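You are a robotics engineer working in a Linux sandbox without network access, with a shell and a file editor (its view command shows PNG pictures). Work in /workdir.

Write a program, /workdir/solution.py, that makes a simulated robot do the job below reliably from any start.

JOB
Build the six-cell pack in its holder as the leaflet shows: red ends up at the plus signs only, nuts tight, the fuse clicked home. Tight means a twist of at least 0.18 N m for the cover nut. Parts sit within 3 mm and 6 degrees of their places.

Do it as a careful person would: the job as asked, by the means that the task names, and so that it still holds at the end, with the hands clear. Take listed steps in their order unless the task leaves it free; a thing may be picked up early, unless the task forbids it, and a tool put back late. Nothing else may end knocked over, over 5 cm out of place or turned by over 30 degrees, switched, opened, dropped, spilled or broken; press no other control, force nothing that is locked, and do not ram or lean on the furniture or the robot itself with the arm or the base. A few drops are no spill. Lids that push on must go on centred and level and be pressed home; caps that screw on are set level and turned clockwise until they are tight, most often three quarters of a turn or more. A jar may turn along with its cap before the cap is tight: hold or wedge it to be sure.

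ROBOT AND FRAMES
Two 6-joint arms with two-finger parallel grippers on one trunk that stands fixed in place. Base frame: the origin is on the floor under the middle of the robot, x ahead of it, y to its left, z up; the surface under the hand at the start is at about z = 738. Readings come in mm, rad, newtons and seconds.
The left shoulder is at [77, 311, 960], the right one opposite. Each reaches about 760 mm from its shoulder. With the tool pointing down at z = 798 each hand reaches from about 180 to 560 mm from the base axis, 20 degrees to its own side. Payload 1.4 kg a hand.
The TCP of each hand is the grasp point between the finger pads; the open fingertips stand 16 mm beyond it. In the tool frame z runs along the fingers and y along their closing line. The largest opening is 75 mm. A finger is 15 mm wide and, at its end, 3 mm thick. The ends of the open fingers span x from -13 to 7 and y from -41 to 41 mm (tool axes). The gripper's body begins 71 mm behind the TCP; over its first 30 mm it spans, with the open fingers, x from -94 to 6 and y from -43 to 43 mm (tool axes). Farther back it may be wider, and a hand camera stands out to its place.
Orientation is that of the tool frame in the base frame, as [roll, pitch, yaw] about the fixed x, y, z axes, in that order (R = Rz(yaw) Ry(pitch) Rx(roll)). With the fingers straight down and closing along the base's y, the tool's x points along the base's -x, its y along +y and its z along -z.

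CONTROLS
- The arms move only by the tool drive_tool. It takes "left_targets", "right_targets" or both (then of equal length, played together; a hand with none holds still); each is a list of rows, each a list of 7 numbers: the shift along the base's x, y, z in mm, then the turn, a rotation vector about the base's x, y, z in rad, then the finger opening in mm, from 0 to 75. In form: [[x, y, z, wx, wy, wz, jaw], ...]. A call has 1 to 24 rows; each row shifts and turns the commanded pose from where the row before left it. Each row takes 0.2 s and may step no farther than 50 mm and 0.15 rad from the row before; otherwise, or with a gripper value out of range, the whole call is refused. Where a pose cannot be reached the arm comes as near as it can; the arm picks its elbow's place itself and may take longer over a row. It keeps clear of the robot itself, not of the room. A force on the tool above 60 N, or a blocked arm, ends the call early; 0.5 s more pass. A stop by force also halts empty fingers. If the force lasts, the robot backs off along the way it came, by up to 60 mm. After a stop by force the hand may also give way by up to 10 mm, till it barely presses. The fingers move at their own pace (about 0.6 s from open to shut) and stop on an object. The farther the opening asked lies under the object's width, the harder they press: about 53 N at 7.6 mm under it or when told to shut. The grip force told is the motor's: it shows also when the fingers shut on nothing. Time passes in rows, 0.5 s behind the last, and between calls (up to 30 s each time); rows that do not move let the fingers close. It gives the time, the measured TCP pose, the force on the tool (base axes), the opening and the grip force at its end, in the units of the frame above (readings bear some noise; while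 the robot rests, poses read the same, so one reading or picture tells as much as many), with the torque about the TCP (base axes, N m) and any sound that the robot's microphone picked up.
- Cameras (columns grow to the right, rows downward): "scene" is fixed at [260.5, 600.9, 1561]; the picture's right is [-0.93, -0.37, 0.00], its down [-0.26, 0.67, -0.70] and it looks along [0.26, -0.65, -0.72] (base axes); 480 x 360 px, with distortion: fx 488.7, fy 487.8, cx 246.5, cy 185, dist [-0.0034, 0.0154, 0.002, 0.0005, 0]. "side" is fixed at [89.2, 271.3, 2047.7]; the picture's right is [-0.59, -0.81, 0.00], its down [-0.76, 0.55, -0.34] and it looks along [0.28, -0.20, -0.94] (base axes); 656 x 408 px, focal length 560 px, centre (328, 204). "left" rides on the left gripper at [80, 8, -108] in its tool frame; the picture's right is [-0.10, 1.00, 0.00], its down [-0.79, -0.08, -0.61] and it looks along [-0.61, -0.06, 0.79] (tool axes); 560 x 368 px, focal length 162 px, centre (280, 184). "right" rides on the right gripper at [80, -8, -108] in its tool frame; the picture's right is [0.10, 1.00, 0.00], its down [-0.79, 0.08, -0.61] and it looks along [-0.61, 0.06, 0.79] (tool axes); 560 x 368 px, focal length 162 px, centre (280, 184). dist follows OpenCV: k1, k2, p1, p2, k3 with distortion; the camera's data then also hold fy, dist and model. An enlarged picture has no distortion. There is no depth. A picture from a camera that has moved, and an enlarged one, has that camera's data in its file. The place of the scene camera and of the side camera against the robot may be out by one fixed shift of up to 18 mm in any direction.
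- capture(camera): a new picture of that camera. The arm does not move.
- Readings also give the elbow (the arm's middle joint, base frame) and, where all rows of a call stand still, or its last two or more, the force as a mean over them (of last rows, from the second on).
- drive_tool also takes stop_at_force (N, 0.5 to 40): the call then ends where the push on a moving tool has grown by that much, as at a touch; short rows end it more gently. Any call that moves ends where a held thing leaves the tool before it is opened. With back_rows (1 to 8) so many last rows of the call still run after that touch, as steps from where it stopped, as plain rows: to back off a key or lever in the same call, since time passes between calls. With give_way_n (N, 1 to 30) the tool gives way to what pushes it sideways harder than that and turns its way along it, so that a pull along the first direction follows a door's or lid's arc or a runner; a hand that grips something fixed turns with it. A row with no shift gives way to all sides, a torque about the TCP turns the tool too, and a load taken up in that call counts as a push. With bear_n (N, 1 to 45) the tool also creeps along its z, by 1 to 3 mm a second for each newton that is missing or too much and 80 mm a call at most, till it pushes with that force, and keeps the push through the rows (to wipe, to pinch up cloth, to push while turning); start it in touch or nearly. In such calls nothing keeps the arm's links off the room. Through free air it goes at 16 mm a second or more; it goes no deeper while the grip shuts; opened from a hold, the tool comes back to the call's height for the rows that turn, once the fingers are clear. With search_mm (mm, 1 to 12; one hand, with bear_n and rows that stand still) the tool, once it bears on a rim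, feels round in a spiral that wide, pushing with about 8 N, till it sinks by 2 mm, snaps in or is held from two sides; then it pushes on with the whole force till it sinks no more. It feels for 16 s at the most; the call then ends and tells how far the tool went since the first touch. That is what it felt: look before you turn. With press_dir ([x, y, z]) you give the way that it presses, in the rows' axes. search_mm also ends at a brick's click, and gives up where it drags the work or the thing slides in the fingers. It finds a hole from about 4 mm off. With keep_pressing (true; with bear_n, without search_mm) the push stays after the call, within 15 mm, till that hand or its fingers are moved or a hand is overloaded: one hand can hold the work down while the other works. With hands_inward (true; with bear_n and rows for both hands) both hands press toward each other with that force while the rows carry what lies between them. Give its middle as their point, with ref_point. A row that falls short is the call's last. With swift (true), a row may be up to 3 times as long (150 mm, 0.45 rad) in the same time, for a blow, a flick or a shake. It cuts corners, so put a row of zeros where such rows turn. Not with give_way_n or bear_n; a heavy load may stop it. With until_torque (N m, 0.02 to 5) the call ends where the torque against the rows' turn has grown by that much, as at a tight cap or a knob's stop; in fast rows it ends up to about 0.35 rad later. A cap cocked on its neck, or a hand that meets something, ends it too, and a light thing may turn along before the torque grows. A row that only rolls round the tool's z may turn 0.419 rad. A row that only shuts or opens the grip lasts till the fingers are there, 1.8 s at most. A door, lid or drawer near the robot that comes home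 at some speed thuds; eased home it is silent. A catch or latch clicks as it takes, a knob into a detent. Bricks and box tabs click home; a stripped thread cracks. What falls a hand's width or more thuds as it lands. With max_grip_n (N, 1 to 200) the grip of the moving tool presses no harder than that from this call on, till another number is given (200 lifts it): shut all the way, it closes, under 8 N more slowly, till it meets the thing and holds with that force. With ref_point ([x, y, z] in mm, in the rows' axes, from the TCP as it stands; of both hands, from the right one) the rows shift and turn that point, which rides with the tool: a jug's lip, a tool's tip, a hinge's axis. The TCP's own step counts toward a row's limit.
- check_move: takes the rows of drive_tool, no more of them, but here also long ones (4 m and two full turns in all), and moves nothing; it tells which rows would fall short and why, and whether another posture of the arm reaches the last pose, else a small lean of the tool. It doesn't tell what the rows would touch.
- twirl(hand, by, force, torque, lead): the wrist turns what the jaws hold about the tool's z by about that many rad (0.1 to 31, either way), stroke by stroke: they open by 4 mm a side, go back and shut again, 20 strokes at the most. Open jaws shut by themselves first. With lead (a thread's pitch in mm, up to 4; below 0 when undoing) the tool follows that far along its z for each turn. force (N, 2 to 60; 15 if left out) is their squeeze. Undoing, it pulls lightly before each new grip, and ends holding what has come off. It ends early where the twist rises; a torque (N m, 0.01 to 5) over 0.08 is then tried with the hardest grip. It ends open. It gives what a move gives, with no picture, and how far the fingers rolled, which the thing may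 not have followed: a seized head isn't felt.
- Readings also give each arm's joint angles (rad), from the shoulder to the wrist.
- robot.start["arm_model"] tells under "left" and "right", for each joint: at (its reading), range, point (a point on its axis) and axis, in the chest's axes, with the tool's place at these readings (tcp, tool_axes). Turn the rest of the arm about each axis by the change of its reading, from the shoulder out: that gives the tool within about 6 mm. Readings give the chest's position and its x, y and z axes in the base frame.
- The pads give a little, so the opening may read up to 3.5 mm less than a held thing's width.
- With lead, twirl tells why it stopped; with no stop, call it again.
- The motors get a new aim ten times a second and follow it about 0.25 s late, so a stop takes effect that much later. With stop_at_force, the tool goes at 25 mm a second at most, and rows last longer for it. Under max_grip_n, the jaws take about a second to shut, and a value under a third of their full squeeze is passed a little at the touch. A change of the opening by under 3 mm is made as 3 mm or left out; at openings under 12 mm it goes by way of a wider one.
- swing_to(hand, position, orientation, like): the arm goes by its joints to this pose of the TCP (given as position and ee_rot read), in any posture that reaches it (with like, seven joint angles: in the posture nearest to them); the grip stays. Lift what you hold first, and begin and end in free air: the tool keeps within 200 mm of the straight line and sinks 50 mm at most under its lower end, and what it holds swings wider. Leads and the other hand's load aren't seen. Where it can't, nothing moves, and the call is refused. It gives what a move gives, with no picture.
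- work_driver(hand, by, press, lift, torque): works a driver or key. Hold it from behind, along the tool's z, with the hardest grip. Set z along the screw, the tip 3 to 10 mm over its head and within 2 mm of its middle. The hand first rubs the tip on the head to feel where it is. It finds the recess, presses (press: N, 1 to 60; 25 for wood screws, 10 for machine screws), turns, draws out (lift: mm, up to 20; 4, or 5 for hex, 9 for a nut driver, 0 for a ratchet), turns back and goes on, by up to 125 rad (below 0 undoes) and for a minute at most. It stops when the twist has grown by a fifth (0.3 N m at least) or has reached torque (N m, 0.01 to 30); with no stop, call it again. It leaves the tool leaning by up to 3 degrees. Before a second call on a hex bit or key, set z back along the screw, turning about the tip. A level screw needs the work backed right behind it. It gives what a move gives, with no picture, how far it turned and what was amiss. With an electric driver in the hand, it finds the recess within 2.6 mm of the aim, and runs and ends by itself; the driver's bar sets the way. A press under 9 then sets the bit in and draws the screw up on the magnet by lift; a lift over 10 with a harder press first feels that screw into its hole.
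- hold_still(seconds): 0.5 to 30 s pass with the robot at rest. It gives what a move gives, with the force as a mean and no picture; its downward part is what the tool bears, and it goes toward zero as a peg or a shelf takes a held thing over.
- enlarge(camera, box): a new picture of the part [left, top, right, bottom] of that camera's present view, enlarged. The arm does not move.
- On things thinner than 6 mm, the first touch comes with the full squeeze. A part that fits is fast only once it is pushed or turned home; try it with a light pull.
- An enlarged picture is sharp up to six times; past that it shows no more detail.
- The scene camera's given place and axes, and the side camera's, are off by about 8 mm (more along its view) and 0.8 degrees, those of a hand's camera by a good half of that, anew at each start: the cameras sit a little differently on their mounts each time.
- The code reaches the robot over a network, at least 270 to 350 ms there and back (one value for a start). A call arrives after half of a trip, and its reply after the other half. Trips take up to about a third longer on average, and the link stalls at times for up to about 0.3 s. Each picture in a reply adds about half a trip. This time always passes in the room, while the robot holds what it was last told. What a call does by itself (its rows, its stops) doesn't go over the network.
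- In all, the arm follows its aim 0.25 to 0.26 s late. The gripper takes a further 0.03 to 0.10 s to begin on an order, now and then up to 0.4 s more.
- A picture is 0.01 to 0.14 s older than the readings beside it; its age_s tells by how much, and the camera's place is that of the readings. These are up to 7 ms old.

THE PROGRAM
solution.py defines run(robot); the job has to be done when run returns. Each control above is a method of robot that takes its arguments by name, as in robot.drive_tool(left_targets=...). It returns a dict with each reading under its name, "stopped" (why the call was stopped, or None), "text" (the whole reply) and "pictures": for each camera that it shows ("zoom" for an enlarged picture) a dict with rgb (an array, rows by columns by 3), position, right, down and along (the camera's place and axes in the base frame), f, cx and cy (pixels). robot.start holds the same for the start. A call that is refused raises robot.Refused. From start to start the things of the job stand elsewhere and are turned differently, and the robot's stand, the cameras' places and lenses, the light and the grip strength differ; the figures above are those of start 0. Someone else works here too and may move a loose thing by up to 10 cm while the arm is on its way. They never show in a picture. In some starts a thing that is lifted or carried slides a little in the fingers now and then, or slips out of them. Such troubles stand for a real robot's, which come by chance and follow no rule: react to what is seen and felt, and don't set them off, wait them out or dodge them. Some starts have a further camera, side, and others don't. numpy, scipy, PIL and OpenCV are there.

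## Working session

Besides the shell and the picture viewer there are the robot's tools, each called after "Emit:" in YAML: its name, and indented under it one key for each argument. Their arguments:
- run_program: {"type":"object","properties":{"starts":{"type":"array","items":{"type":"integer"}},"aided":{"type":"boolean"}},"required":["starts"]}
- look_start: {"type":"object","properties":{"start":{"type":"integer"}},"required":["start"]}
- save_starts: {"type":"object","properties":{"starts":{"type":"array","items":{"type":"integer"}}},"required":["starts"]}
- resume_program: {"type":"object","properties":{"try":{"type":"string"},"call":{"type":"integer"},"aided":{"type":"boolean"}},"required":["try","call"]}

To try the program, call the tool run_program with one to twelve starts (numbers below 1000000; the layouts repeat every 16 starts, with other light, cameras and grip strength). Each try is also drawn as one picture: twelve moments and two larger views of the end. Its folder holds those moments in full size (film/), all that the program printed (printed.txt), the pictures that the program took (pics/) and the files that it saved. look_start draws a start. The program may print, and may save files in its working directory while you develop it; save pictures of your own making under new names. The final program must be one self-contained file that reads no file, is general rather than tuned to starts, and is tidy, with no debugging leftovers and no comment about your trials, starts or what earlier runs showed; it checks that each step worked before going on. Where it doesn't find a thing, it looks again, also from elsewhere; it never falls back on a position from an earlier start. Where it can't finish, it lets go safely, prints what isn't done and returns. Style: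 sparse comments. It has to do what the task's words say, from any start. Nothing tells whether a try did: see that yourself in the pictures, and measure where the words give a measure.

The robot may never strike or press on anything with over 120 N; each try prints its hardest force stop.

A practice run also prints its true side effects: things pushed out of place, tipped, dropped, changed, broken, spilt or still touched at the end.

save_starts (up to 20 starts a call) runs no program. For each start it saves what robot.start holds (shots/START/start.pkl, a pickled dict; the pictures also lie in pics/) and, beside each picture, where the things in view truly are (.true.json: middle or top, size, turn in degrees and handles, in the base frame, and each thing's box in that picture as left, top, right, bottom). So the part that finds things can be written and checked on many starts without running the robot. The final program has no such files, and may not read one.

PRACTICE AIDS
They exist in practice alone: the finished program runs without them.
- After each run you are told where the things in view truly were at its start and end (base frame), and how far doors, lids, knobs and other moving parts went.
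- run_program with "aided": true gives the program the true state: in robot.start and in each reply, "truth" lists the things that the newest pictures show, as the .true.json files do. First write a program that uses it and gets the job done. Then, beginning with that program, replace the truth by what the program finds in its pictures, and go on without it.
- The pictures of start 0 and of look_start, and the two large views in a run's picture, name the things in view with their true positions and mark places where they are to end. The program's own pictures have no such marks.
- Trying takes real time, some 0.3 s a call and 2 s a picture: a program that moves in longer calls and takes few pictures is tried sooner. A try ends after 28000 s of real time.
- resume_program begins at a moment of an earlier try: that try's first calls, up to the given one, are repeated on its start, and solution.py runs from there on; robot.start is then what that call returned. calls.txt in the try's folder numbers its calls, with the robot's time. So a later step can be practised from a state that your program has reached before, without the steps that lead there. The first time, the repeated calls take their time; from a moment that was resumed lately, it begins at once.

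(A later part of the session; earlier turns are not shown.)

View /workdir/out/m_scene0.png

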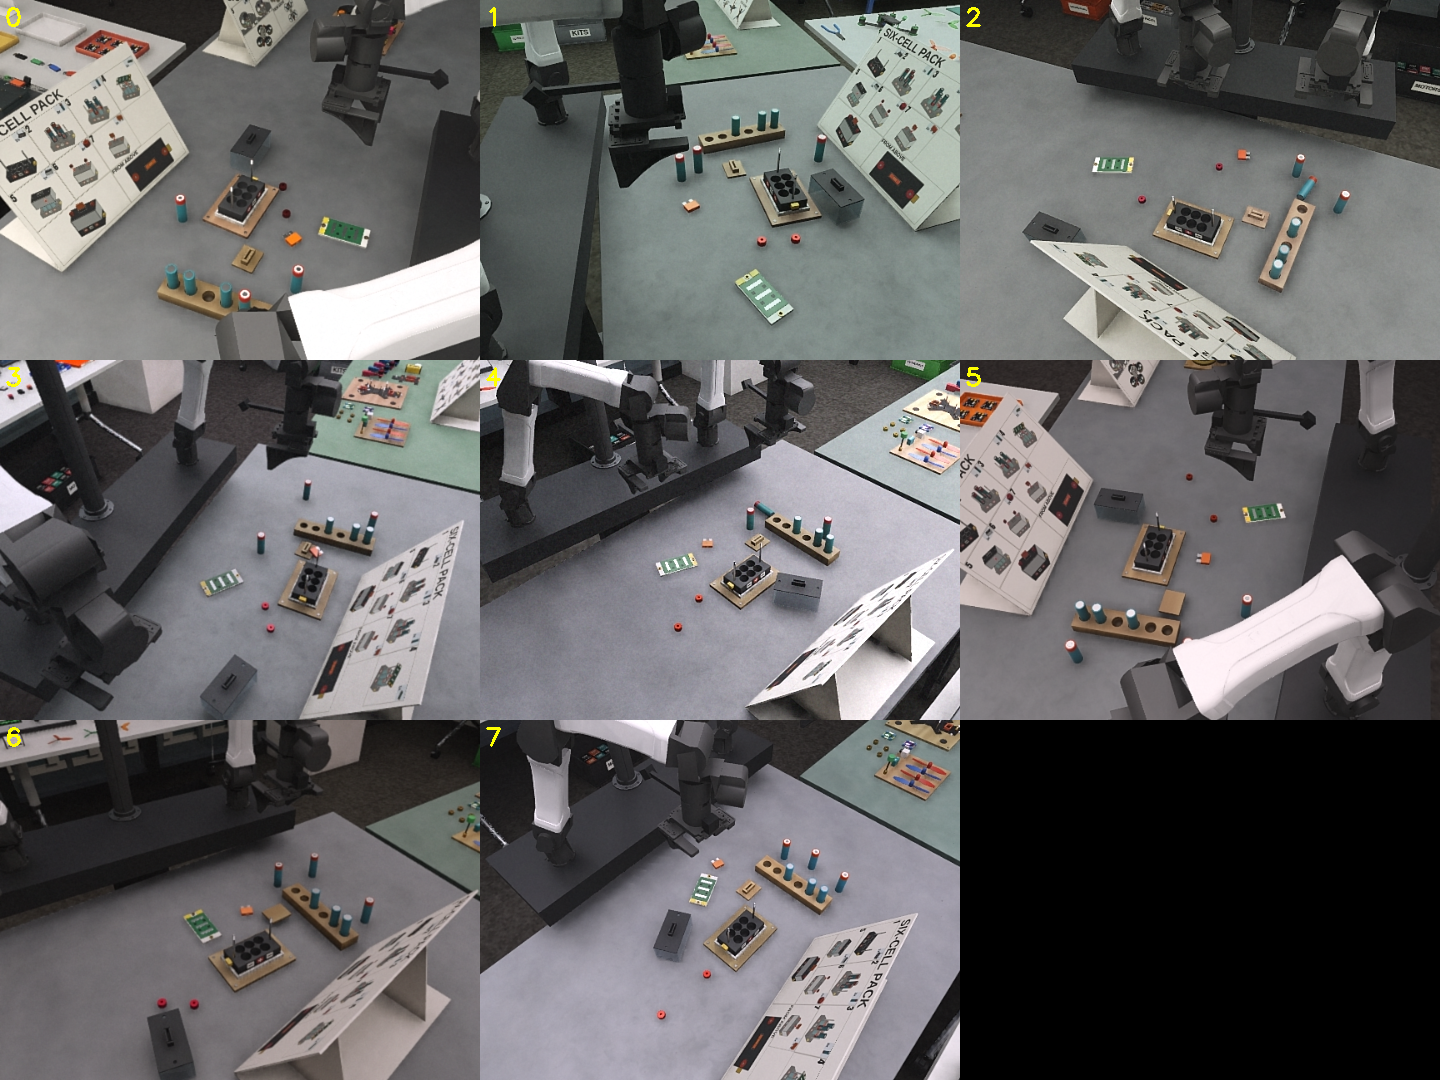

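View /workdir/out/m_scene1.png

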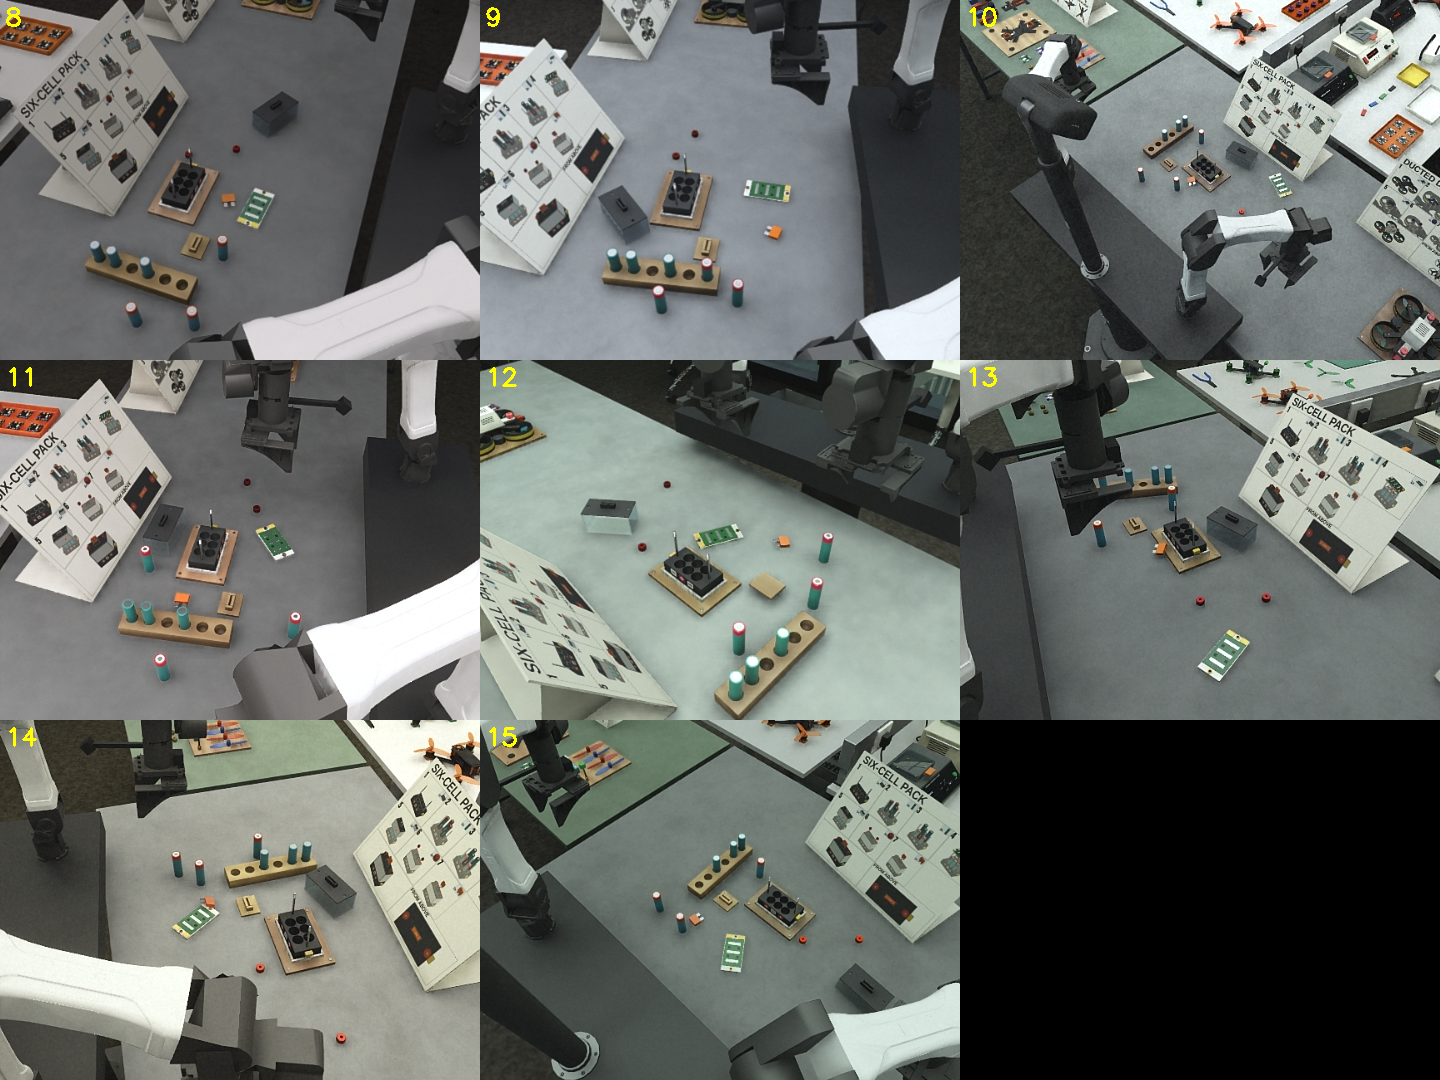

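```bash
cd /workdir; cat > solution.py <<'E'
import numpy as np, cv2, time, os, sys
def save(n, p):
    cv2.imwrite(n + '.png', p['rgb'][:, :, ::-1])
    print(n, p['rgb'].shape, {k: v for k, v in p.items() if k != 'rgb'})
def run(robot):
    print(os.getcwd(), sys.version, dir(robot))
    print(robot.start.keys())
    print(robot.start.get('truth'))
    for i, (cam, box) in enumerate([('side', [120, 0, 340, 150]), ('side', [130, 20, 240, 100]), ('side', [220, 0, 330, 80]), ('side', [150, 70, 260, 150]), ('side', [230, 55, 340, 135]),
        ('side', [295, 125, 395, 205]), ('side', [335, 195, 435, 275]), ('side', [335, 80, 435, 160]), ('scene', [200, 150, 300, 240]), ('scene', [220, 200, 320, 280]), ('scene', [300, 200, 380, 260]),
        ('scene', [0, 60, 190, 270]), ('left', [80, 270, 220, 368]), ('right', [220, 150, 380, 250])]):
        r = robot.enlarge(camera=cam, box=box)
        print(r['text'])
        save(f'z{i}', r['pictures']['zoom'])
E
```

```text
(no output)
```

Emit:
run_program:
  starts: [0]
  aided: true

```text
start 0: the program ran to its end; ended at 8 s after 14 calls; force stops 0; side effects: none; picture: runs/002_start0/film.png
truly, at the start (base frame, mm): round cell middle [355.0, 91.0, 773.0], turned 73.0 degrees; round cell middle [462.0, 180.0, 779.0], turned 180.0 degrees; round cell middle [426.0, 180.0, 779.0], turned 180.0 degrees; round cell middle [534.0, 179.0, 779.0], turned 180.0 degrees; round cell middle [637.0, 9.0, 773.0], turned -22.0 degrees; round cell middle [570.0, 179.0, 779.0], turned 180.0 degrees; contact board middle [298.0, -80.0, 742.0], turned 0.0 degrees; pack cover middle [569.0, -236.0, 772.0], turned 86.0 degrees; cover nut middle [429.0, -84.0, 744.0], turned 43.0 degrees; cover nut middle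 [461.0, -161.0, 744.0], turned 156.0 degrees; plug-in fuse middle [398.0, -25.0, 743.0], turned -121.0 degrees; cell case middle [530.0, -80.0, 795.0], turned -97.0 degrees; fuse block middle [466.0, 58.0, 747.0], turned -97.0 degrees; cell block middle [480.0, 179.0, 751.0], turned 0.0 degrees
truly, at the end (base frame, mm): round cell middle [355.0, 91.0, 773.0], turned 73.0 degrees; round cell middle [462.0, 180.0, 779.0], turned 180.0 degrees; round cell middle [426.0, 180.0, 779.0], turned 180.0 degrees; round cell middle [534.0, 179.0, 779.0], turned 180.0 degrees; round cell middle [637.0, 9.0, 773.0], turned -22.0 degrees; round cell middle [570.0, 179.0, 779.0], turned 180.0 degrees; contact board middle [298.0, -80.0, 742.0], turned 0.0 degrees; pack cover middle [569.0, -236.0, 772.0], turned 86.0 degrees; cover nut middle [429.0, -84.0, 744.0], turned 43.0 degrees; cover nut middle [461.0, -161.0, 744.0], turned 156.0 degrees; plug-in fuse middle [398.0, -25.0, 743.0], turned -121.0 degrees; cell case middle [530.0, -80.0, 795.0], turned -97.0 degrees; fuse block middle [466.0, 58.0, 747.0], turned -97.0 degrees; cell block middle [480.0, 179.0, 751.0], turned 0.0 degrees
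2 ,  0.5506, -0.3409]), 'along': array([ 0.2763, -0.1996, -0.9401]), 'f': 2858.5, 'cx': 241.3, 'cy': 402.9, 'age_s': 0.021}
5.10 times; it has an f, cx and cy of its own
z6 (408, 656, 3) {'position': array([  89.2,  271.3, 2047.7]), 'right': array([-0.5857, -0.8105,  0.    ]), 'down': array([-0.762 ,  0.5506, -0.3409]), 'along': array([ 0.2763, -0.1996, -0.9401]), 'f': 2858.5, 'cx': 37.3, 'cy': 45.9, 'age_s': 0.033}
5.10 times; it has an f, cx and cy of its own
z7 (408, 656, 3) {'position': array([  89.2,  271.3, 2047.7]), 'right': array([-0.5857, -0.8105,  0.    ]), 'down': array([-0.762 ,  0.5506, -0.3409]), 'along': array([ 0.2763, -0.1996, -0.9401]), 'f': 2858.5, 'cx': 37.3, 'cy': 632.4, 'age_s': 0.032}
3.98 times; it has an f, cx and cy of its own
z8 (358, 480, 3) {'position': array([ 260.5,  600.9, 1561. ]), 'right': array([-0.9306, -0.3661,  0.    ]), 'down': array([-0.262 ,  0.6659, -0.6986]), 'along': array([ 0.2558, -0.6501, -0.7155]), 'f': 1943.3, 'cx': 226.0, 'cy': 139.5, 'age_s': 0.03}
4.48 times; it has an f, cx and cy of its own
z9 (358, 480, 3) {'position': array([ 260.5,  600.9, 1561. ]), 'right': array([-0.9306, -0.3661,  0.    ]), 'down': array([-0.262 ,  0.6659, -0.6986]), 'along': array([ 0.2558, -0.6501, -0.7155]), 'f': 2188.2, 'cx': 134.8, 'cy': -67.3, 'age_s': 0.046}
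5.96 times; it has an f, cx and cy of its own
z10 (358, 480, 3) {'position': array([ 260.5,  600.9, 1561. ]), 'right': array([-0.9306, -0.3661,  0.    ]), 'down': array([-0.262 ,  0.6659, -0.6986]), 'along': array([ 0.2558, -0.6501, -0.7155]), 'f': 2913.6, 'cx': -317.1, 'cy': -89.1, 'age_s': 0.024}
1.70 times; it has an f, cx and cy of its own
z11 (358, 480, 3) {'position': array([ 260.5,  600.9, 1561. ]), 'right': array([-0.9306, -0.3661,  0.    ]), 'down': array([-0.262 ,  0.6659, -0.6986]), 'along': array([ 0.2558, -0.6501, -0.7155]), 'f': 831.3, 'cx': 425.4, 'cy': 213.7, 'age_s': 0.027}
3.76 times; it has an f, cx and cy of its own
z12 (368, 560, 3) {'position': array([ 182.6,  471.4, 1077.2]), 'right': array([0.0958, 0.9953, 0.0143]), 'down': array([ 0.7866, -0.0846,  0.6116]), 'along': array([ 0.6099, -0.0473, -0.791 ]), 'f': 606.9, 'cx': 768.2, 'cy': -322.9, 'age_s': 0.042}
3.50 times; it has an f, cx and cy of its own
z13 (368, 560, 3) {'position': array([ 214. , -165.3, 1081.1]), 'right': array([-0.0947,  0.9955,  0.0034]), 'down': array([0.7881, 0.0729, 0.6112]), 'along': array([ 0.6082,  0.0607, -0.7915]), 'f': 565.6, 'cx': 210.0, 'cy': 128.0, 'age_s': 0.03}
```

```bash
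cd /workdir; ls -R runs/002_start0; head -c 1500 runs/002_start0/printed.txt; cat runs/002_start0/calls.txt; cat > dev/tile.py <<'E'
import sys, cv2, numpy as np
def tile(files, cols, out, scale=1.0, label=True):
    ims=[cv2.imread(f) if isinstance(f,str) else f for f in files]
    ims=[cv2.resize(i,None,fx=scale,fy=scale,interpolation=cv2.INTER_AREA if scale<1 else cv2.INTER_CUBIC) for i in ims]
    h=max(i.shape[0] for i in ims); w=max(i.shape[1] for i in ims)
    rows=(len(ims)+cols-1)//cols
    m=np.zeros((rows*h,cols*w,3),np.uint8)
    for k,i in enumerate(ims):
        r,c=divmod(k,cols); m[r*h:r*h+i.shape[0],c*w:c*w+i.shape[1]]=i
        if label and isinstance(files[k],str):
            cv2.putText(m,files[k].split('/')[-1][:-4],(c*w+3,r*h+14),0,0.45,(0,255,255),1)
    cv2.imwrite(out,m)
if __name__=='__main__':
    tile(sys.argv[4:],int(sys.argv[2]),sys.argv[1],float(sys.argv[3]))
E

```

```text
runs/002_start0:
calls.txt
film
film.png
pics
printed.txt
solution.py
z0.png
z1.png
z10.png
z11.png
z12.png
z13.png
z2.png
z3.png
z4.png
z5.png
z6.png
z7.png
z8.png
z9.png

runs/002_start0/film:
00_0s.png
01_0s.png
02_0s.png
03_5s.png
04_5s.png
05_5s.png
06_5s.png
07_5s.png
08_5s.png
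09_8s.png
10_8s.png
11_8s.png

runs/002_start0/pics:
000_left.json
000_left.png
000_right.json
000_right.png
000_scene.json
000_scene.png
000_side.json
000_side.png
001_zoom.json
001_zoom.png
002_zoom.json
002_zoom.png
003_zoom.json
003_zoom.png
004_zoom.json
004_zoom.png
005_zoom.json
005_zoom.png
006_zoom.json
006_zoom.png
007_zoom.json
007_zoom.png
008_zoom.json
008_zoom.png
009_zoom.json
009_zoom.png
010_zoom.json
010_zoom.png
012_zoom.json
012_zoom.png
013_zoom.json
013_zoom.png
014_zoom.json
014_zoom.png
015_zoom.json
015_zoom.png
/workdir/runs/002_start0 3.13.15 (main, Aug  5 2026, 12:25:43) [GCC 15.3.0] ['Refused', '__class__', '__copy__', '__deepcopy__', '__delattr__', '__dict__', '__dir__', '__doc__', '__eq__', '__firstlineno__', '__format__', '__ge__', '__getattr__', '__getattribute__', '__getstate__', '__gt__', '__hash__', '__init__', '__init_subclass__', '__le__', '__lt__', '__module__', '__ne__', '__new__', '__reduce__', '__reduce_ex__', '__repr__', '__setattr__', '__sizeof__', '__static_attributes__', '__str__', '__subclasshook__', '__weakref__', '_answer', '_n', 'start']
dict_keys(['stopped', 'text', 'time', 'left_position', 'left_ee_rot', 'left_contact_force', 'left_torque', 'left_width', 'left_grip_force', 'left_joint angles', 'left_elbow', 'right_position', 'right_ee_rot', 'right_contact_force', 'right_torque', 'right_width', 'right_grip_force', 'right_joint angles', 'right_elbow', 'chest position', 'chest axes', 'truth', 'pictures', 'arm_model'])
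[{'name': 'round cell', 'centre': [355.0, 91.0, 773.0], 'size': [21.0, 21.0, 70.0], 'yaw': 73.0, 'tilt': 0, 'foot_top_z': [738.0, 808.0]}, {'name': 'round cell', 'centre': [462.0, 180.0, 779.0], 'size': [21.0, 21.0, 70.0], 'yaw': 180.0, 'tilt': 180, 'foot_top_z': [744.0, 814.0]}, {'name': 'round cell', 'centre': [426.0, 180.0, 779.0], 'size': [21.0, 21.0, 70.0], 'yaw': 180.0, 'tilt': 0, 'foot_top_z': [744.0, 814.0]}, {'name': 'round cell', 'centre': [534.0, 179.0, 779.0], 'size': [21.0, 21.0, 70.0], 'yaw': 180.0, 'tilt': 180, 'foot_top_z': [744.01 0.2 s enlarge
2 0.8 s enlarge
3 1.4 s enlarge
4 1.9 s enlarge
5 2.5 s enlarge
6 3.1 s enlarge
7 3.7 s enlarge
8 4.3 s enlarge
9 4.8 s enlarge
10 5.4 s enlarge
11 6.0 s enlarge
12 6.5 s enlarge
13 7.1 s enlarge
14 7.7 s enlarge
```

```bash
cd /workdir; R=runs/002_start0; python3 dev/tile.py out/a.png 2 1.3 $R/z1.png $R/z2.png $R/z3.png $R/z4.png; python3 dev/tile.py out/b.png 3 1.0 $R/z5.png $R/z6.png $R/z7.png $R/z8.png $R/z9.png $R/z10.png $R/z11.png $R/z12.png $R/z13.png
```

```text
(no output)
```

View /workdir/out/a.png

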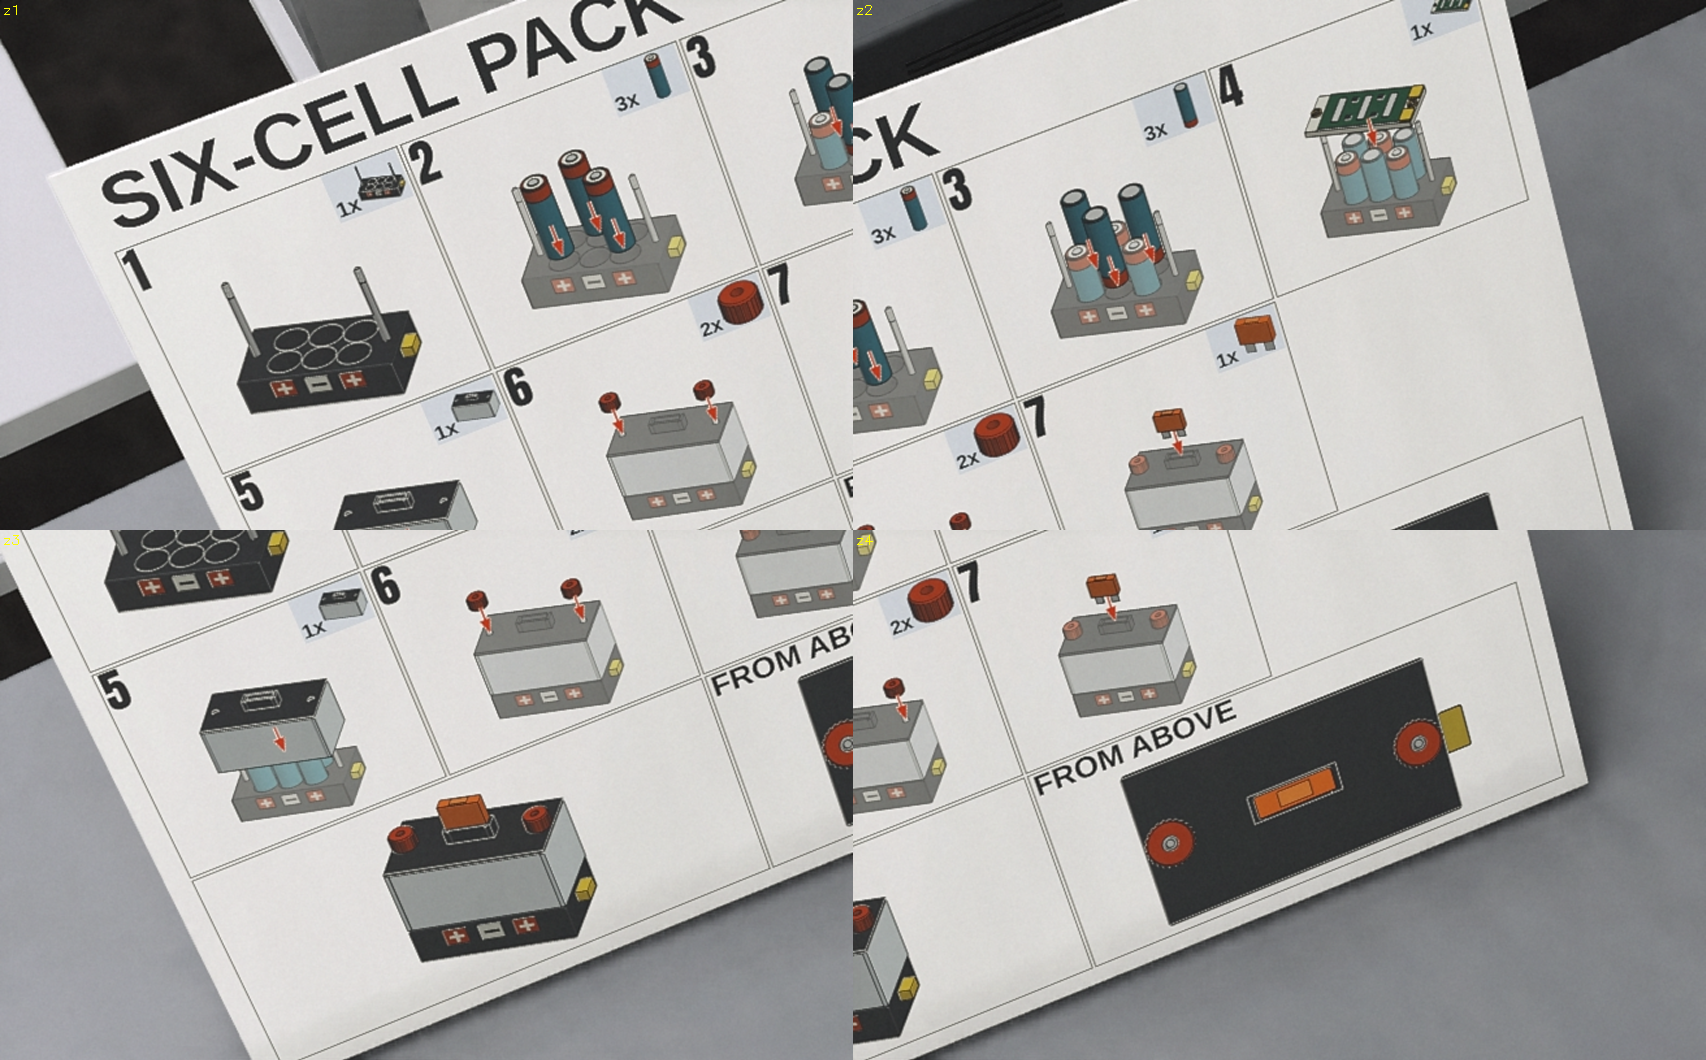

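View /workdir/out/b.png

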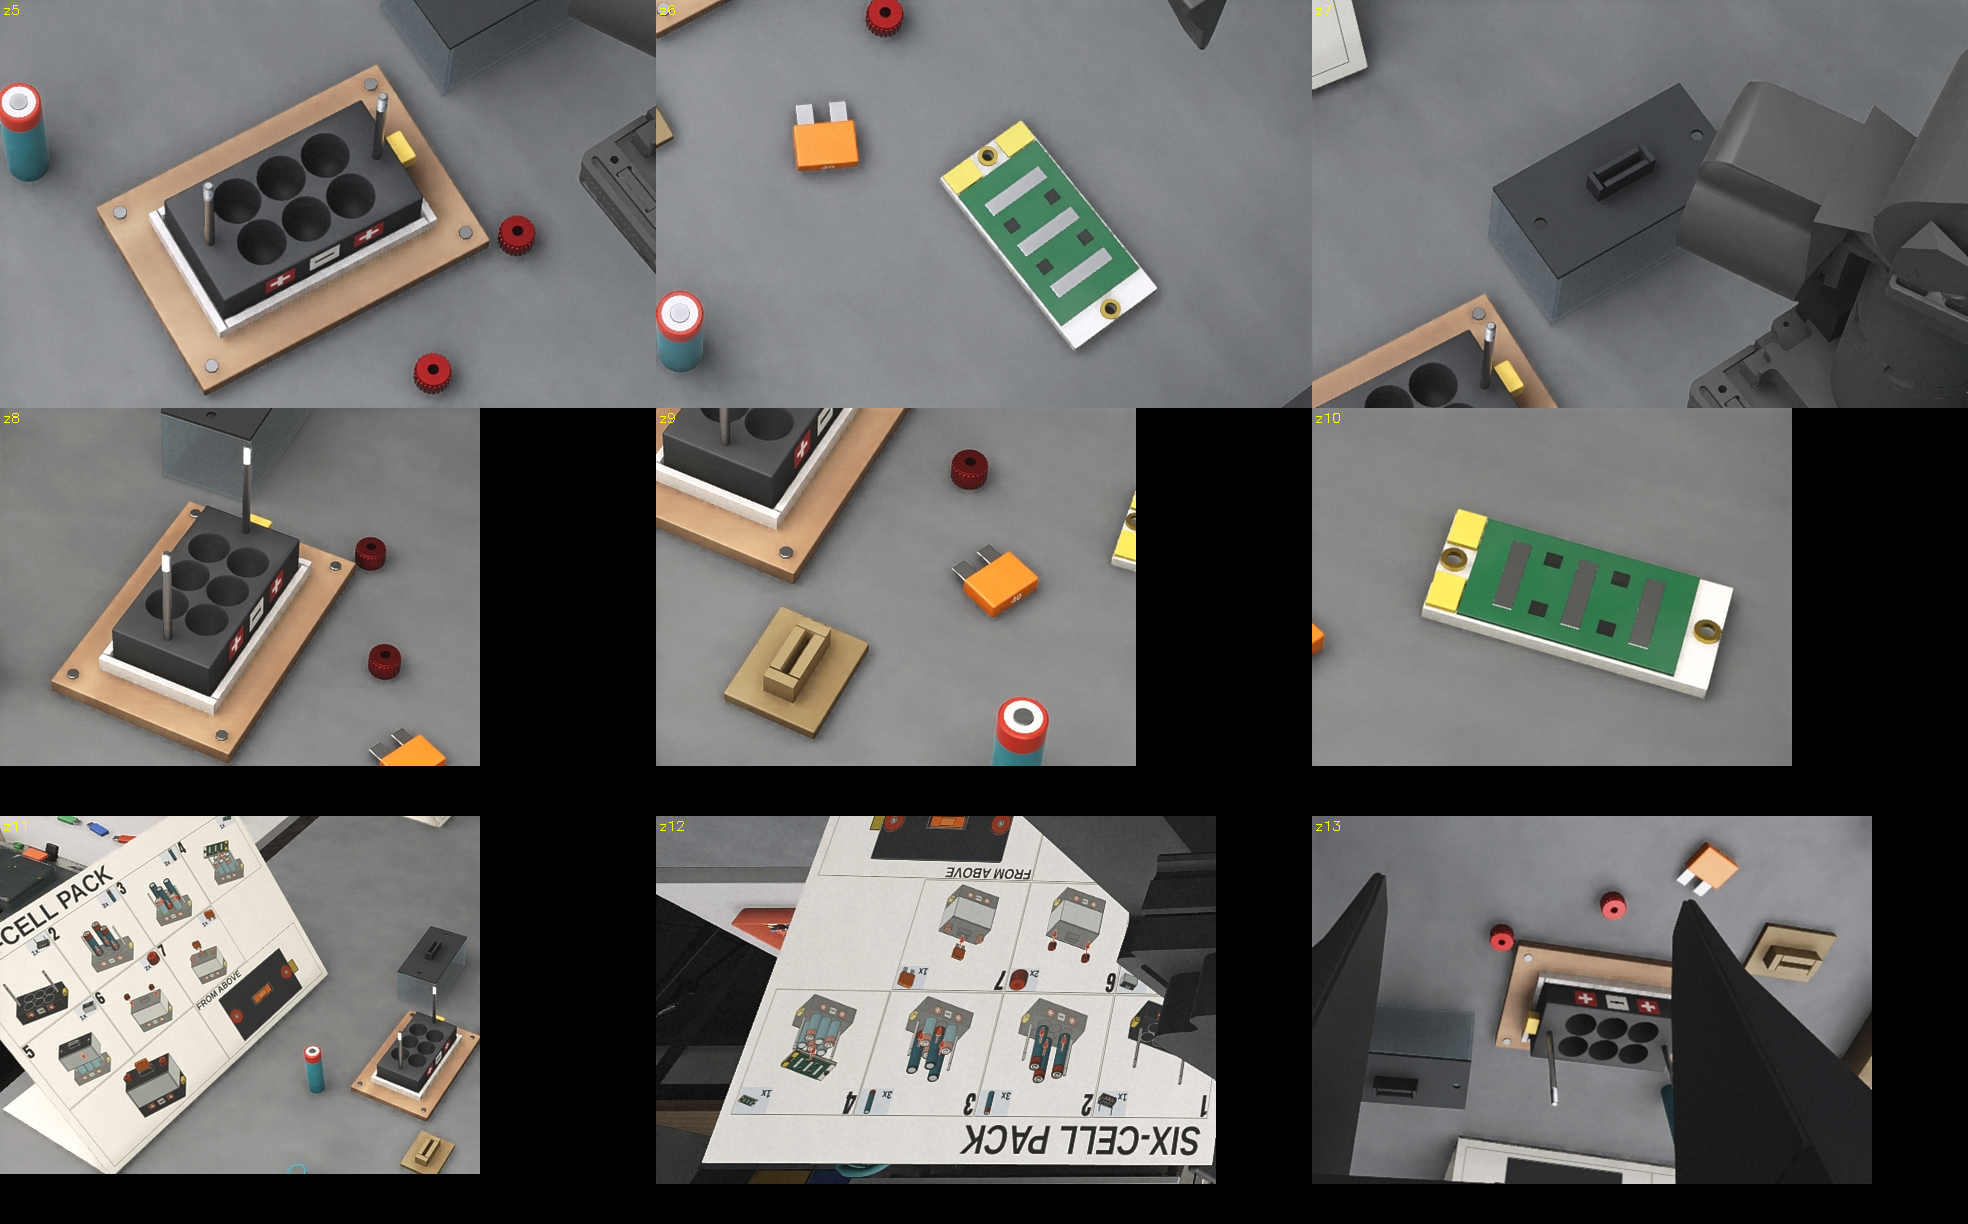

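```bash
cd /workdir
cat > solution.py <<'E'
import numpy as np, cv2, time, os, sys, pickle
from scipy.spatial.transform import Rotation as Rot
np.set_printoptions(precision=3, suppress=True, linewidth=200)
def run(robot):
    t0=time.time()
    def show(r, h='right'):
        print('  t', r['time'], 'pos', r[h+'_position'], 'rot', r[h+'_ee_rot'], 'F', r[h+'_contact_force'], 'T', r[h+'_torque'], 'w', r[h+'_width'], r['stopped'], list(r.get('pictures', {})), round(time.time()-t0,1))
    show(robot.start)
    r = robot.drive_tool(right_targets=[[20,10,0,0,0,0,75]]*8)
    print(r['text']); show(r)
    r = robot.hold_still(seconds=1.0); print(r['text']); show(r)
    print('zero rows')
    for i in range(3):
        r = robot.drive_tool(right_targets=[[0,0,0,0,0,0,75]]); show(r)
    print('down')
    r = robot.drive_tool(right_targets=[[0,0,-10,0,0,0,75]]*6); show(r)
    for ax in range(3):
        for sg in (1,-1):
            print('axis',ax,sg)
            for i in range(6):
                row=[0,0,0,0,0,0,75]; row[ax]=sg*1.0
                r = robot.drive_tool(right_targets=[row]); show(r)
    r = robot.capture(camera='right'); print(r['text'], r.keys())
    r = robot.check_move(right_targets=[[300,0,0,0,0,0,75]]); print(r)
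    r = robot.check_move(right_targets=[[0,0,0,0,0,2.5,75]]); print(r)
    for w in (40, 21, 0):
        r = robot.drive_tool(right_targets=[[0,0,0,0,0,0,w]]); show(r)
        r = robot.capture(camera='right')
        r = robot.enlarge(camera='right', box=[200,120,360,225])
E
```

```text
(no output)
```

Emit:
run_program:
  starts: [0]

```text
start 0: the program ran to its end; ended at 58 s after 54 calls; force stops 0; side effects: none; picture: runs/003_start0/film.png
truly, at the start (base frame, mm): round cell middle [355.0, 91.0, 773.0], turned 73.0 degrees; round cell middle [462.0, 180.0, 779.0], turned 180.0 degrees; round cell middle [426.0, 180.0, 779.0], turned 180.0 degrees; round cell middle [534.0, 179.0, 779.0], turned 180.0 degrees; round cell middle [637.0, 9.0, 773.0], turned -22.0 degrees; round cell middle [570.0, 179.0, 779.0], turned 180.0 degrees; contact board middle [298.0, -80.0, 742.0], turned 0.0 degrees; pack cover middle [569.0, -236.0, 772.0], turned 86.0 degrees; cover nut middle [429.0, -84.0, 744.0], turned 43.0 degrees; cover nut middle [461.0, -161.0, 744.0], turned 156.0 degrees; plug-in fuse middle [398.0, -25.0, 743.0], turned -121.0 degrees; cell case middle [530.0, -80.0, 795.0], turned -97.0 degrees; fuse block middle [466.0, 58.0, 747.0], turned -97.0 degrees; cell block middle [480.0, 179.0, 751.0], turned 0.0 degrees
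truly, at the end (base frame, mm): round cell middle [355.0, 91.0, 773.0], turned 73.0 degrees; round cell middle [462.0, 180.0, 779.0], turned 180.0 degrees; round cell middle [426.0, 180.0, 779.0], turned 180.0 degrees; round cell middle [534.0, 179.0, 779.0], turned 180.0 degrees; round cell middle [637.0, 9.0, 773.0], turned -22.0 degrees; round cell middle [570.0, 179.0, 779.0], turned 180.0 degrees; contact board middle [298.0, -80.0, 742.0], turned 0.0 degrees; pack cover middle [569.0, -236.0, 772.0], turned 86.0 degrees; cover nut middle [429.0, -84.0, 744.0], turned 43.0 degrees; cover nut middle [461.0, -161.0, 744.0], turned 156.0 degrees; plug-in fuse middle [398.0, -25.0, 743.0], turned -121.0 degrees; cell case middle [530.0, -80.0, 795.0], turned -97.0 degrees; fuse block middle [466.0, 58.0, 747.0], turned -97.0 degrees; cell block middle [480.0, 179.0, 751.0], turned 0.0 degrees
 t 35.6 pos [411.2, -96.9, 907.5] rot [3.136, 0.0, 3.138] F [1.6, 0.5, 0.6] T [-0.01, 0.03, 0.02] w 75.0 None [] 18.7
axis 2 1
  t 36.7 pos [411.6, -98.0, 907.7] rot [3.136, 0.0, 3.138] F [1.4, 0.7, 0.1] T [-0.01, 0.01, -0.05] w 75.0 None [] 19.2
  t 37.9 pos [411.0, -98.3, 908.5] rot [3.138, -0.003, 3.138] F [-6.5, -2.7, -2.5] T [0.04, -0.05, -0.07] w 75.0 None [] 19.8
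  t 39.0 pos [411.1, -98.0, 908.8] rot [3.138, -0.001, 3.138] F [0.1, 0.2, -0.6] T [0.01, -0.02, 0.0] w 75.0 None [] 20.5
  t 40.1 pos [411.4, -98.3, 910.5] rot [3.138, -0.001, 3.138] F [1.2, 2.3, 0.3] T [0.0, -0.03, -0.01] w 75.0 None [] 21.1
  t 41.1 pos [410.7, -97.8, 911.3] rot [3.136, -0.001, 3.14] F [0.4, 1.3, -0.9] T [0.06, -0.02, 0.03] w 75.0 None [] 21.6
  t 42.2 pos [410.9, -98.5, 912.1] rot [3.136, -0.001, 3.138] F [0.7, 1.2, -0.7] T [0.03, -0.02, 0.0] w 75.0 None [] 22.1
axis 2 -1
  t 43.3 pos [410.9, -98.1, 911.9] rot [3.136, -0.001, 3.14] F [-1.8, -0.8, -0.2] T [-0.02, 0.01, 0.01] w 75.0 None [] 22.6
  t 44.4 pos [411.5, -98.3, 911.8] rot [3.136, 0.0, 3.138] F [1.6, 0.1, 0.6] T [-0.03, 0.03, -0.04] w 75.0 None [] 23.3
  t 45.5 pos [411.1, -98.4, 910.5] rot [3.136, 0.0, 3.138] F [1.6, 0.6, 0.2] T [0.01, 0.01, -0.01] w 75.0 None [] 23.8
  t 46.6 pos [411.1, -98.5, 910.3] rot [3.136, 0.0, 3.138] F [-2.1, -0.4, -1.1] T [0.04, 0.0, -0.01] w 75.0 None [] 24.4
  t 47.6 pos [411.4, -98.4, 909.9] rot [3.135, 0.002, 3.138] F [4.7, 2.8, 1.6] T [0.0, 0.03, -0.02] w 75.0 None [] 24.9
  t 48.7 pos [411.0, -98.3, 908.2] rot [3.136, 0.0, 3.138] F [1.9, 1.3, 1.4] T [-0.05, 0.05, -0.04] w 75.0 None [] 25.4
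taken dict_keys(['stopped', 'text', 'taken', 'pictures'])
{'stopped': None, 'text': 'right hand would fall short: row 1 (row 1: joint 4 at its end (1 is at the shoulder); short by 242.0 mm and 0.0 rad; no clear posture reaches the last pose from here)', 'right hand would fall short': 'row 1 (row 1: joint 4 at its end (1 is at the shoulder); short by 242.0 mm and 0.0 rad; no clear posture reaches the last pose from here)', 'pictures': {}}
{'stopped': None, 'text': 'every row is in reach', 'every row is in reach': '', 'pictures': {}}
  t 51.3 pos [411.1, -98.2, 907.7] rot [3.136, 0.002, 3.14] F [0.4, 1.2, -0.7] T [-0.02, 0.02, -0.02] w 40.0 None [] 27.5
  t 53.7 pos [411.3, -98.4, 909.3] rot [3.136, 0.002, 3.138] F [-3.1, -0.9, -0.1] T [0.02, -0.03, 0.01] w 21.0 None [] 29.4
  t 56.5 pos [411.4, -98.2, 909.2] rot [3.135, 0.002, 3.138] F [0.7, 0.6, 1.6] T [-0.01, 0.04, -0.01] w 0.0 None [] 31.5
```

```bash
cd /workdir; head -75 runs/003_start0/printed.txt; ls runs/003_start0/pics; R=runs/003_start0/pics; python3 dev/tile.py out/a.png 3 1.0 $(ls $R/*.png | grep -v 000_)
```

```text
  t 0.0 pos [293.9, -158.3, 972.0] rot [3.138, -0.002, 3.14] F [0.2, 0.1, -0.2] T [0.01, 0.02, 0.01] w 75.0 None ['scene', 'right', 'left', 'side'] 0.0
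time: 2.1
left_position: [261.2, 465.5, 970.3]
left_ee_rot: [3.126, 0.0, -3.14]
left_contact_force: [0.4, 0.4, 0.9]
left_torque: [0.01, 0.04, -0.01]
left_width: 75.0
left_grip_force: 0.1
left_joint angles: [-0.586, 0.084, 0.0, 1.777, 1.272, 1.583, -0.585]
left_elbow: [94.9, 323.1, 1223.0]
right_position: [411.7, -99.6, 970.0]
right_ee_rot: [3.135, 0.005, 3.138]
right_contact_force: [-2.1, -0.9, -1.0]
right_torque: [-0.01, 0.02, -0.03]
right_width: 75.0
right_grip_force: 0.0
right_joint angles: [0.466, 0.724, 0.0, 0.876, 1.534, 1.566, 0.469]
right_elbow: [234.1, -212.1, 1158.0]
right hand out of reach, approached as far as the arm can: row 7 (row 7: joint 4 at its end (1 is at the shoulder); short by 25.0 mm and 0.0 rad)
right joints allow a turn about the tool's z of: [1.571, -0.175]
chest position: [-0.0, 0.0, 959.9]
chest axes: [[1.0, 0.0, 0.0], [0.0, 1.0, 0.0], [0.0, 0.0, 1.0]]
  t 2.1 pos [411.7, -99.6, 970.0] rot [3.135, 0.005, 3.138] F [-2.1, -0.9, -1.0] T [-0.01, 0.02, -0.03] w 75.0 None [] 1.1
time: 4.1
left_position: [261.2, 465.5, 970.3]
left_ee_rot: [3.126, 0.0, -3.14]
left_contact_force: [-0.4, 0.2, 0.7]
left_mean force: [-0.2, 0.09, 0.02]
left_torque: [0.01, 0.0, -0.03]
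left_width: 75.0
left_grip_force: 0.1
left_joint angles: [-0.586, 0.084, 0.0, 1.777, 1.272, 1.583, -0.585]
left_elbow: [94.9, 323.1, 1223.0]
right_position: [411.6, -99.3, 970.0]
right_ee_rot: [3.133, 0.005, 3.14]
right_contact_force: [-0.5, -0.3, -0.6]
right_mean force: [-0.22, -0.31, 0.05]
right_torque: [-0.02, -0.02, 0.01]
right_width: 75.0
right_grip_force: 0.0
right_joint angles: [0.468, 0.724, 0.0, 0.876, 1.534, 1.566, 0.469]
right_elbow: [234.1, -212.1, 1158.0]
chest position: [-0.0, 0.0, 959.9]
chest axes: [[1.0, 0.0, 0.0], [0.0, 1.0, 0.0], [0.0, 0.0, 1.0]]
  t 4.1 pos [411.6, -99.3, 970.0] rot [3.133, 0.005, 3.14] F [-0.5, -0.3, -0.6] T [-0.02, -0.02, 0.01] w 75.0 None [] 2.0
zero rows
  t 5.2 pos [411.6, -99.3, 970.0] rot [3.133, 0.005, 3.14] F [-0.5, 0.2, -0.5] T [0.03, 0.01, 0.02] w 75.0 None [] 2.5
  t 6.2 pos [411.6, -99.3, 970.0] rot [3.133, 0.005, 3.14] F [-0.5, -0.2, 0.4] T [0.0, -0.03, 0.0] w 75.0 None [] 3.3
  t 7.3 pos [411.6, -99.3, 970.0] rot [3.133, 0.005, 3.14] F [-0.4, -1.8, 0.0] T [0.0, 0.02, 0.0] w 75.0 None [] 3.8
down
  t 9.4 pos [412.0, -98.8, 909.6] rot [3.137, 0.001, 3.138] F [2.3, 0.7, 0.9] T [-0.01, 0.01, 0.0] w 75.0 None [] 4.7
axis 0 1
  t 10.5 pos [412.0, -98.9, 909.5] rot [3.137, 0.0, 3.138] F [-0.5, -0.9, 0.2] T [-0.01, 0.0, -0.01] w 75.0 None [] 5.2
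  t 11.6 pos [413.0, -98.7, 910.0] rot [3.134, 0.004, 3.138] F [-1.7, -0.9, -0.6] T [0.02, 0.04, -0.01] w 75.0 None [] 6.0
  t 12.6 pos [413.4, -99.2, 910.0] rot [3.134, 0.004, 3.138] F [-2.4, -1.1, -0.7] T [0.0, 0.0, -0.03] w 75.0 None [] 6.5
  t 13.7 pos [415.2, -98.0, 910.5] rot [3.133, 0.007, 3.138] F [-1.6, -1.3, 0.0] T [0.01, -0.03, -0.03] w 75.0 None [] 7.1
  t 14.8 pos [416.2, -98.1, 911.0] rot [3.133, 0.007, 3.138] F [-2.6, -1.3, -0.3] T [0.03, -0.03, -0.05] w 75.0 None [] 7.6
  t 15.9 pos [417.0, -97.7, 910.0] rot [3.133, 0.007, 3.138] F [-2.8, -0.2, -0.4] T [0.01, -0.01, -0.02] w 75.0 None [] 8.2
axis 0 -1
  t 17.0 pos [416.8, -97.7, 909.9] rot [3.133, 0.007, 3.138] F [0.4, 0.8, 0.5] T [0.03, 0.04, -0.02] w 75.0 None [] 8.9
  t 18.1 pos [416.1, -97.4, 909.3] rot [3.133, 0.005, 3.138] F [1.2, 0.1, 0.2] T [0.02, 0.01, -0.01] w 75.0 None [] 9.5
  t 19.2 pos [414.5, -98.2, 907.5] rot [3.137, -0.002, 3.14] F [1.7, 1.3, 0.9] T [-0.03, 0.01, 0.01] w 75.0 None [] 10.0
  t 20.3 pos [413.4, -98.7, 907.5] rot [3.137, 0.0, 3.14] F [4.9, 2.2, 1.3] T [-0.02, 0.01, -0.04] w 75.0 None [] 10.6
  t 21.4 pos [413.3, -98.8, 907.3] rot [3.137, -0.002, 3.14] F [3.5, 2.0, -0.5] T [0.0, 0.02, 0.02] w 75.0 None [] 11.1
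  t 22.4 pos [411.8, -98.8, 906.6] rot [3.138, -0.002, 3.14] F [2.7, 0.9, 0.7] T [0.0, 0.01, 0.02] w 75.0 None [] 11.8
axis 1 1
  t 23.5 pos [411.2, -98.1, 907.4] rot [3.137, -0.002, 3.14] F [7.4, 2.2, 0.6] T [0.01, 0.01, 0.05] w 75.0 None [] 12.3
  t 24.6 pos [411.0, -97.7, 907.2] rot [3.138, -0.002, 3.14] F [0.1, -0.7, -0.7] T [-0.01, 0.05, 0.05] w 75.0 None [] 12.8
  t 25.7 pos [411.0, -96.9, 907.2] rot [3.138, -0.002, 3.14] F [-1.2, -0.1, -1.1] T [-0.03, -0.02, 0.07] w 75.0 None [] 13.3
  t 26.8 pos [412.3, -95.5, 909.3] rot [3.133, 0.005, 3.14] F [7.1, 3.1, 1.2] T [-0.04, 0.02, -0.02] w 75.0 None [] 13.9
  t 27.9 pos [411.7, -94.9, 909.1] rot [3.135, 0.003, 3.14] F [-0.7, -0.8, -0.1] T [-0.01, 0.02, 0.01] w 75.0 None [] 14.7
  t 29.1 pos [412.0, -93.7, 909.7] rot [3.133, 0.005, 3.14] F [-1.4, -1.4, 0.2] T [0.01, 0.03, 0.01] w 75.0 None [] 15.2
axis 1 -1
  t 30.1 pos [412.1, -93.7, 909.7] rot [3.133, 0.005, 3.14] F [0.6, -1.4, 0.0] T [0.01, -0.03, 0.01] w 75.0 None [] 15.7
  t 31.2 pos [411.9, -95.3, 908.6] rot [3.135, 0.002, 3.138] F [-0.6, -0.1, -1.0] T [-0.02, 0.05, -0.04] w 75.0 None [] 16.3
000_left.json
000_left.png
000_right.json
000_right.png
000_scene.json
000_scene.png
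000_side.json
000_side.png
052_right.json
052_right.png
056_right.json
056_right.png
057_zoom.json
057_zoom.png
059_right.json
059_right.png
061_zoom.json
061_zoom.png
063_right.json
063_right.png
064_zoom.json
064_zoom.png
```

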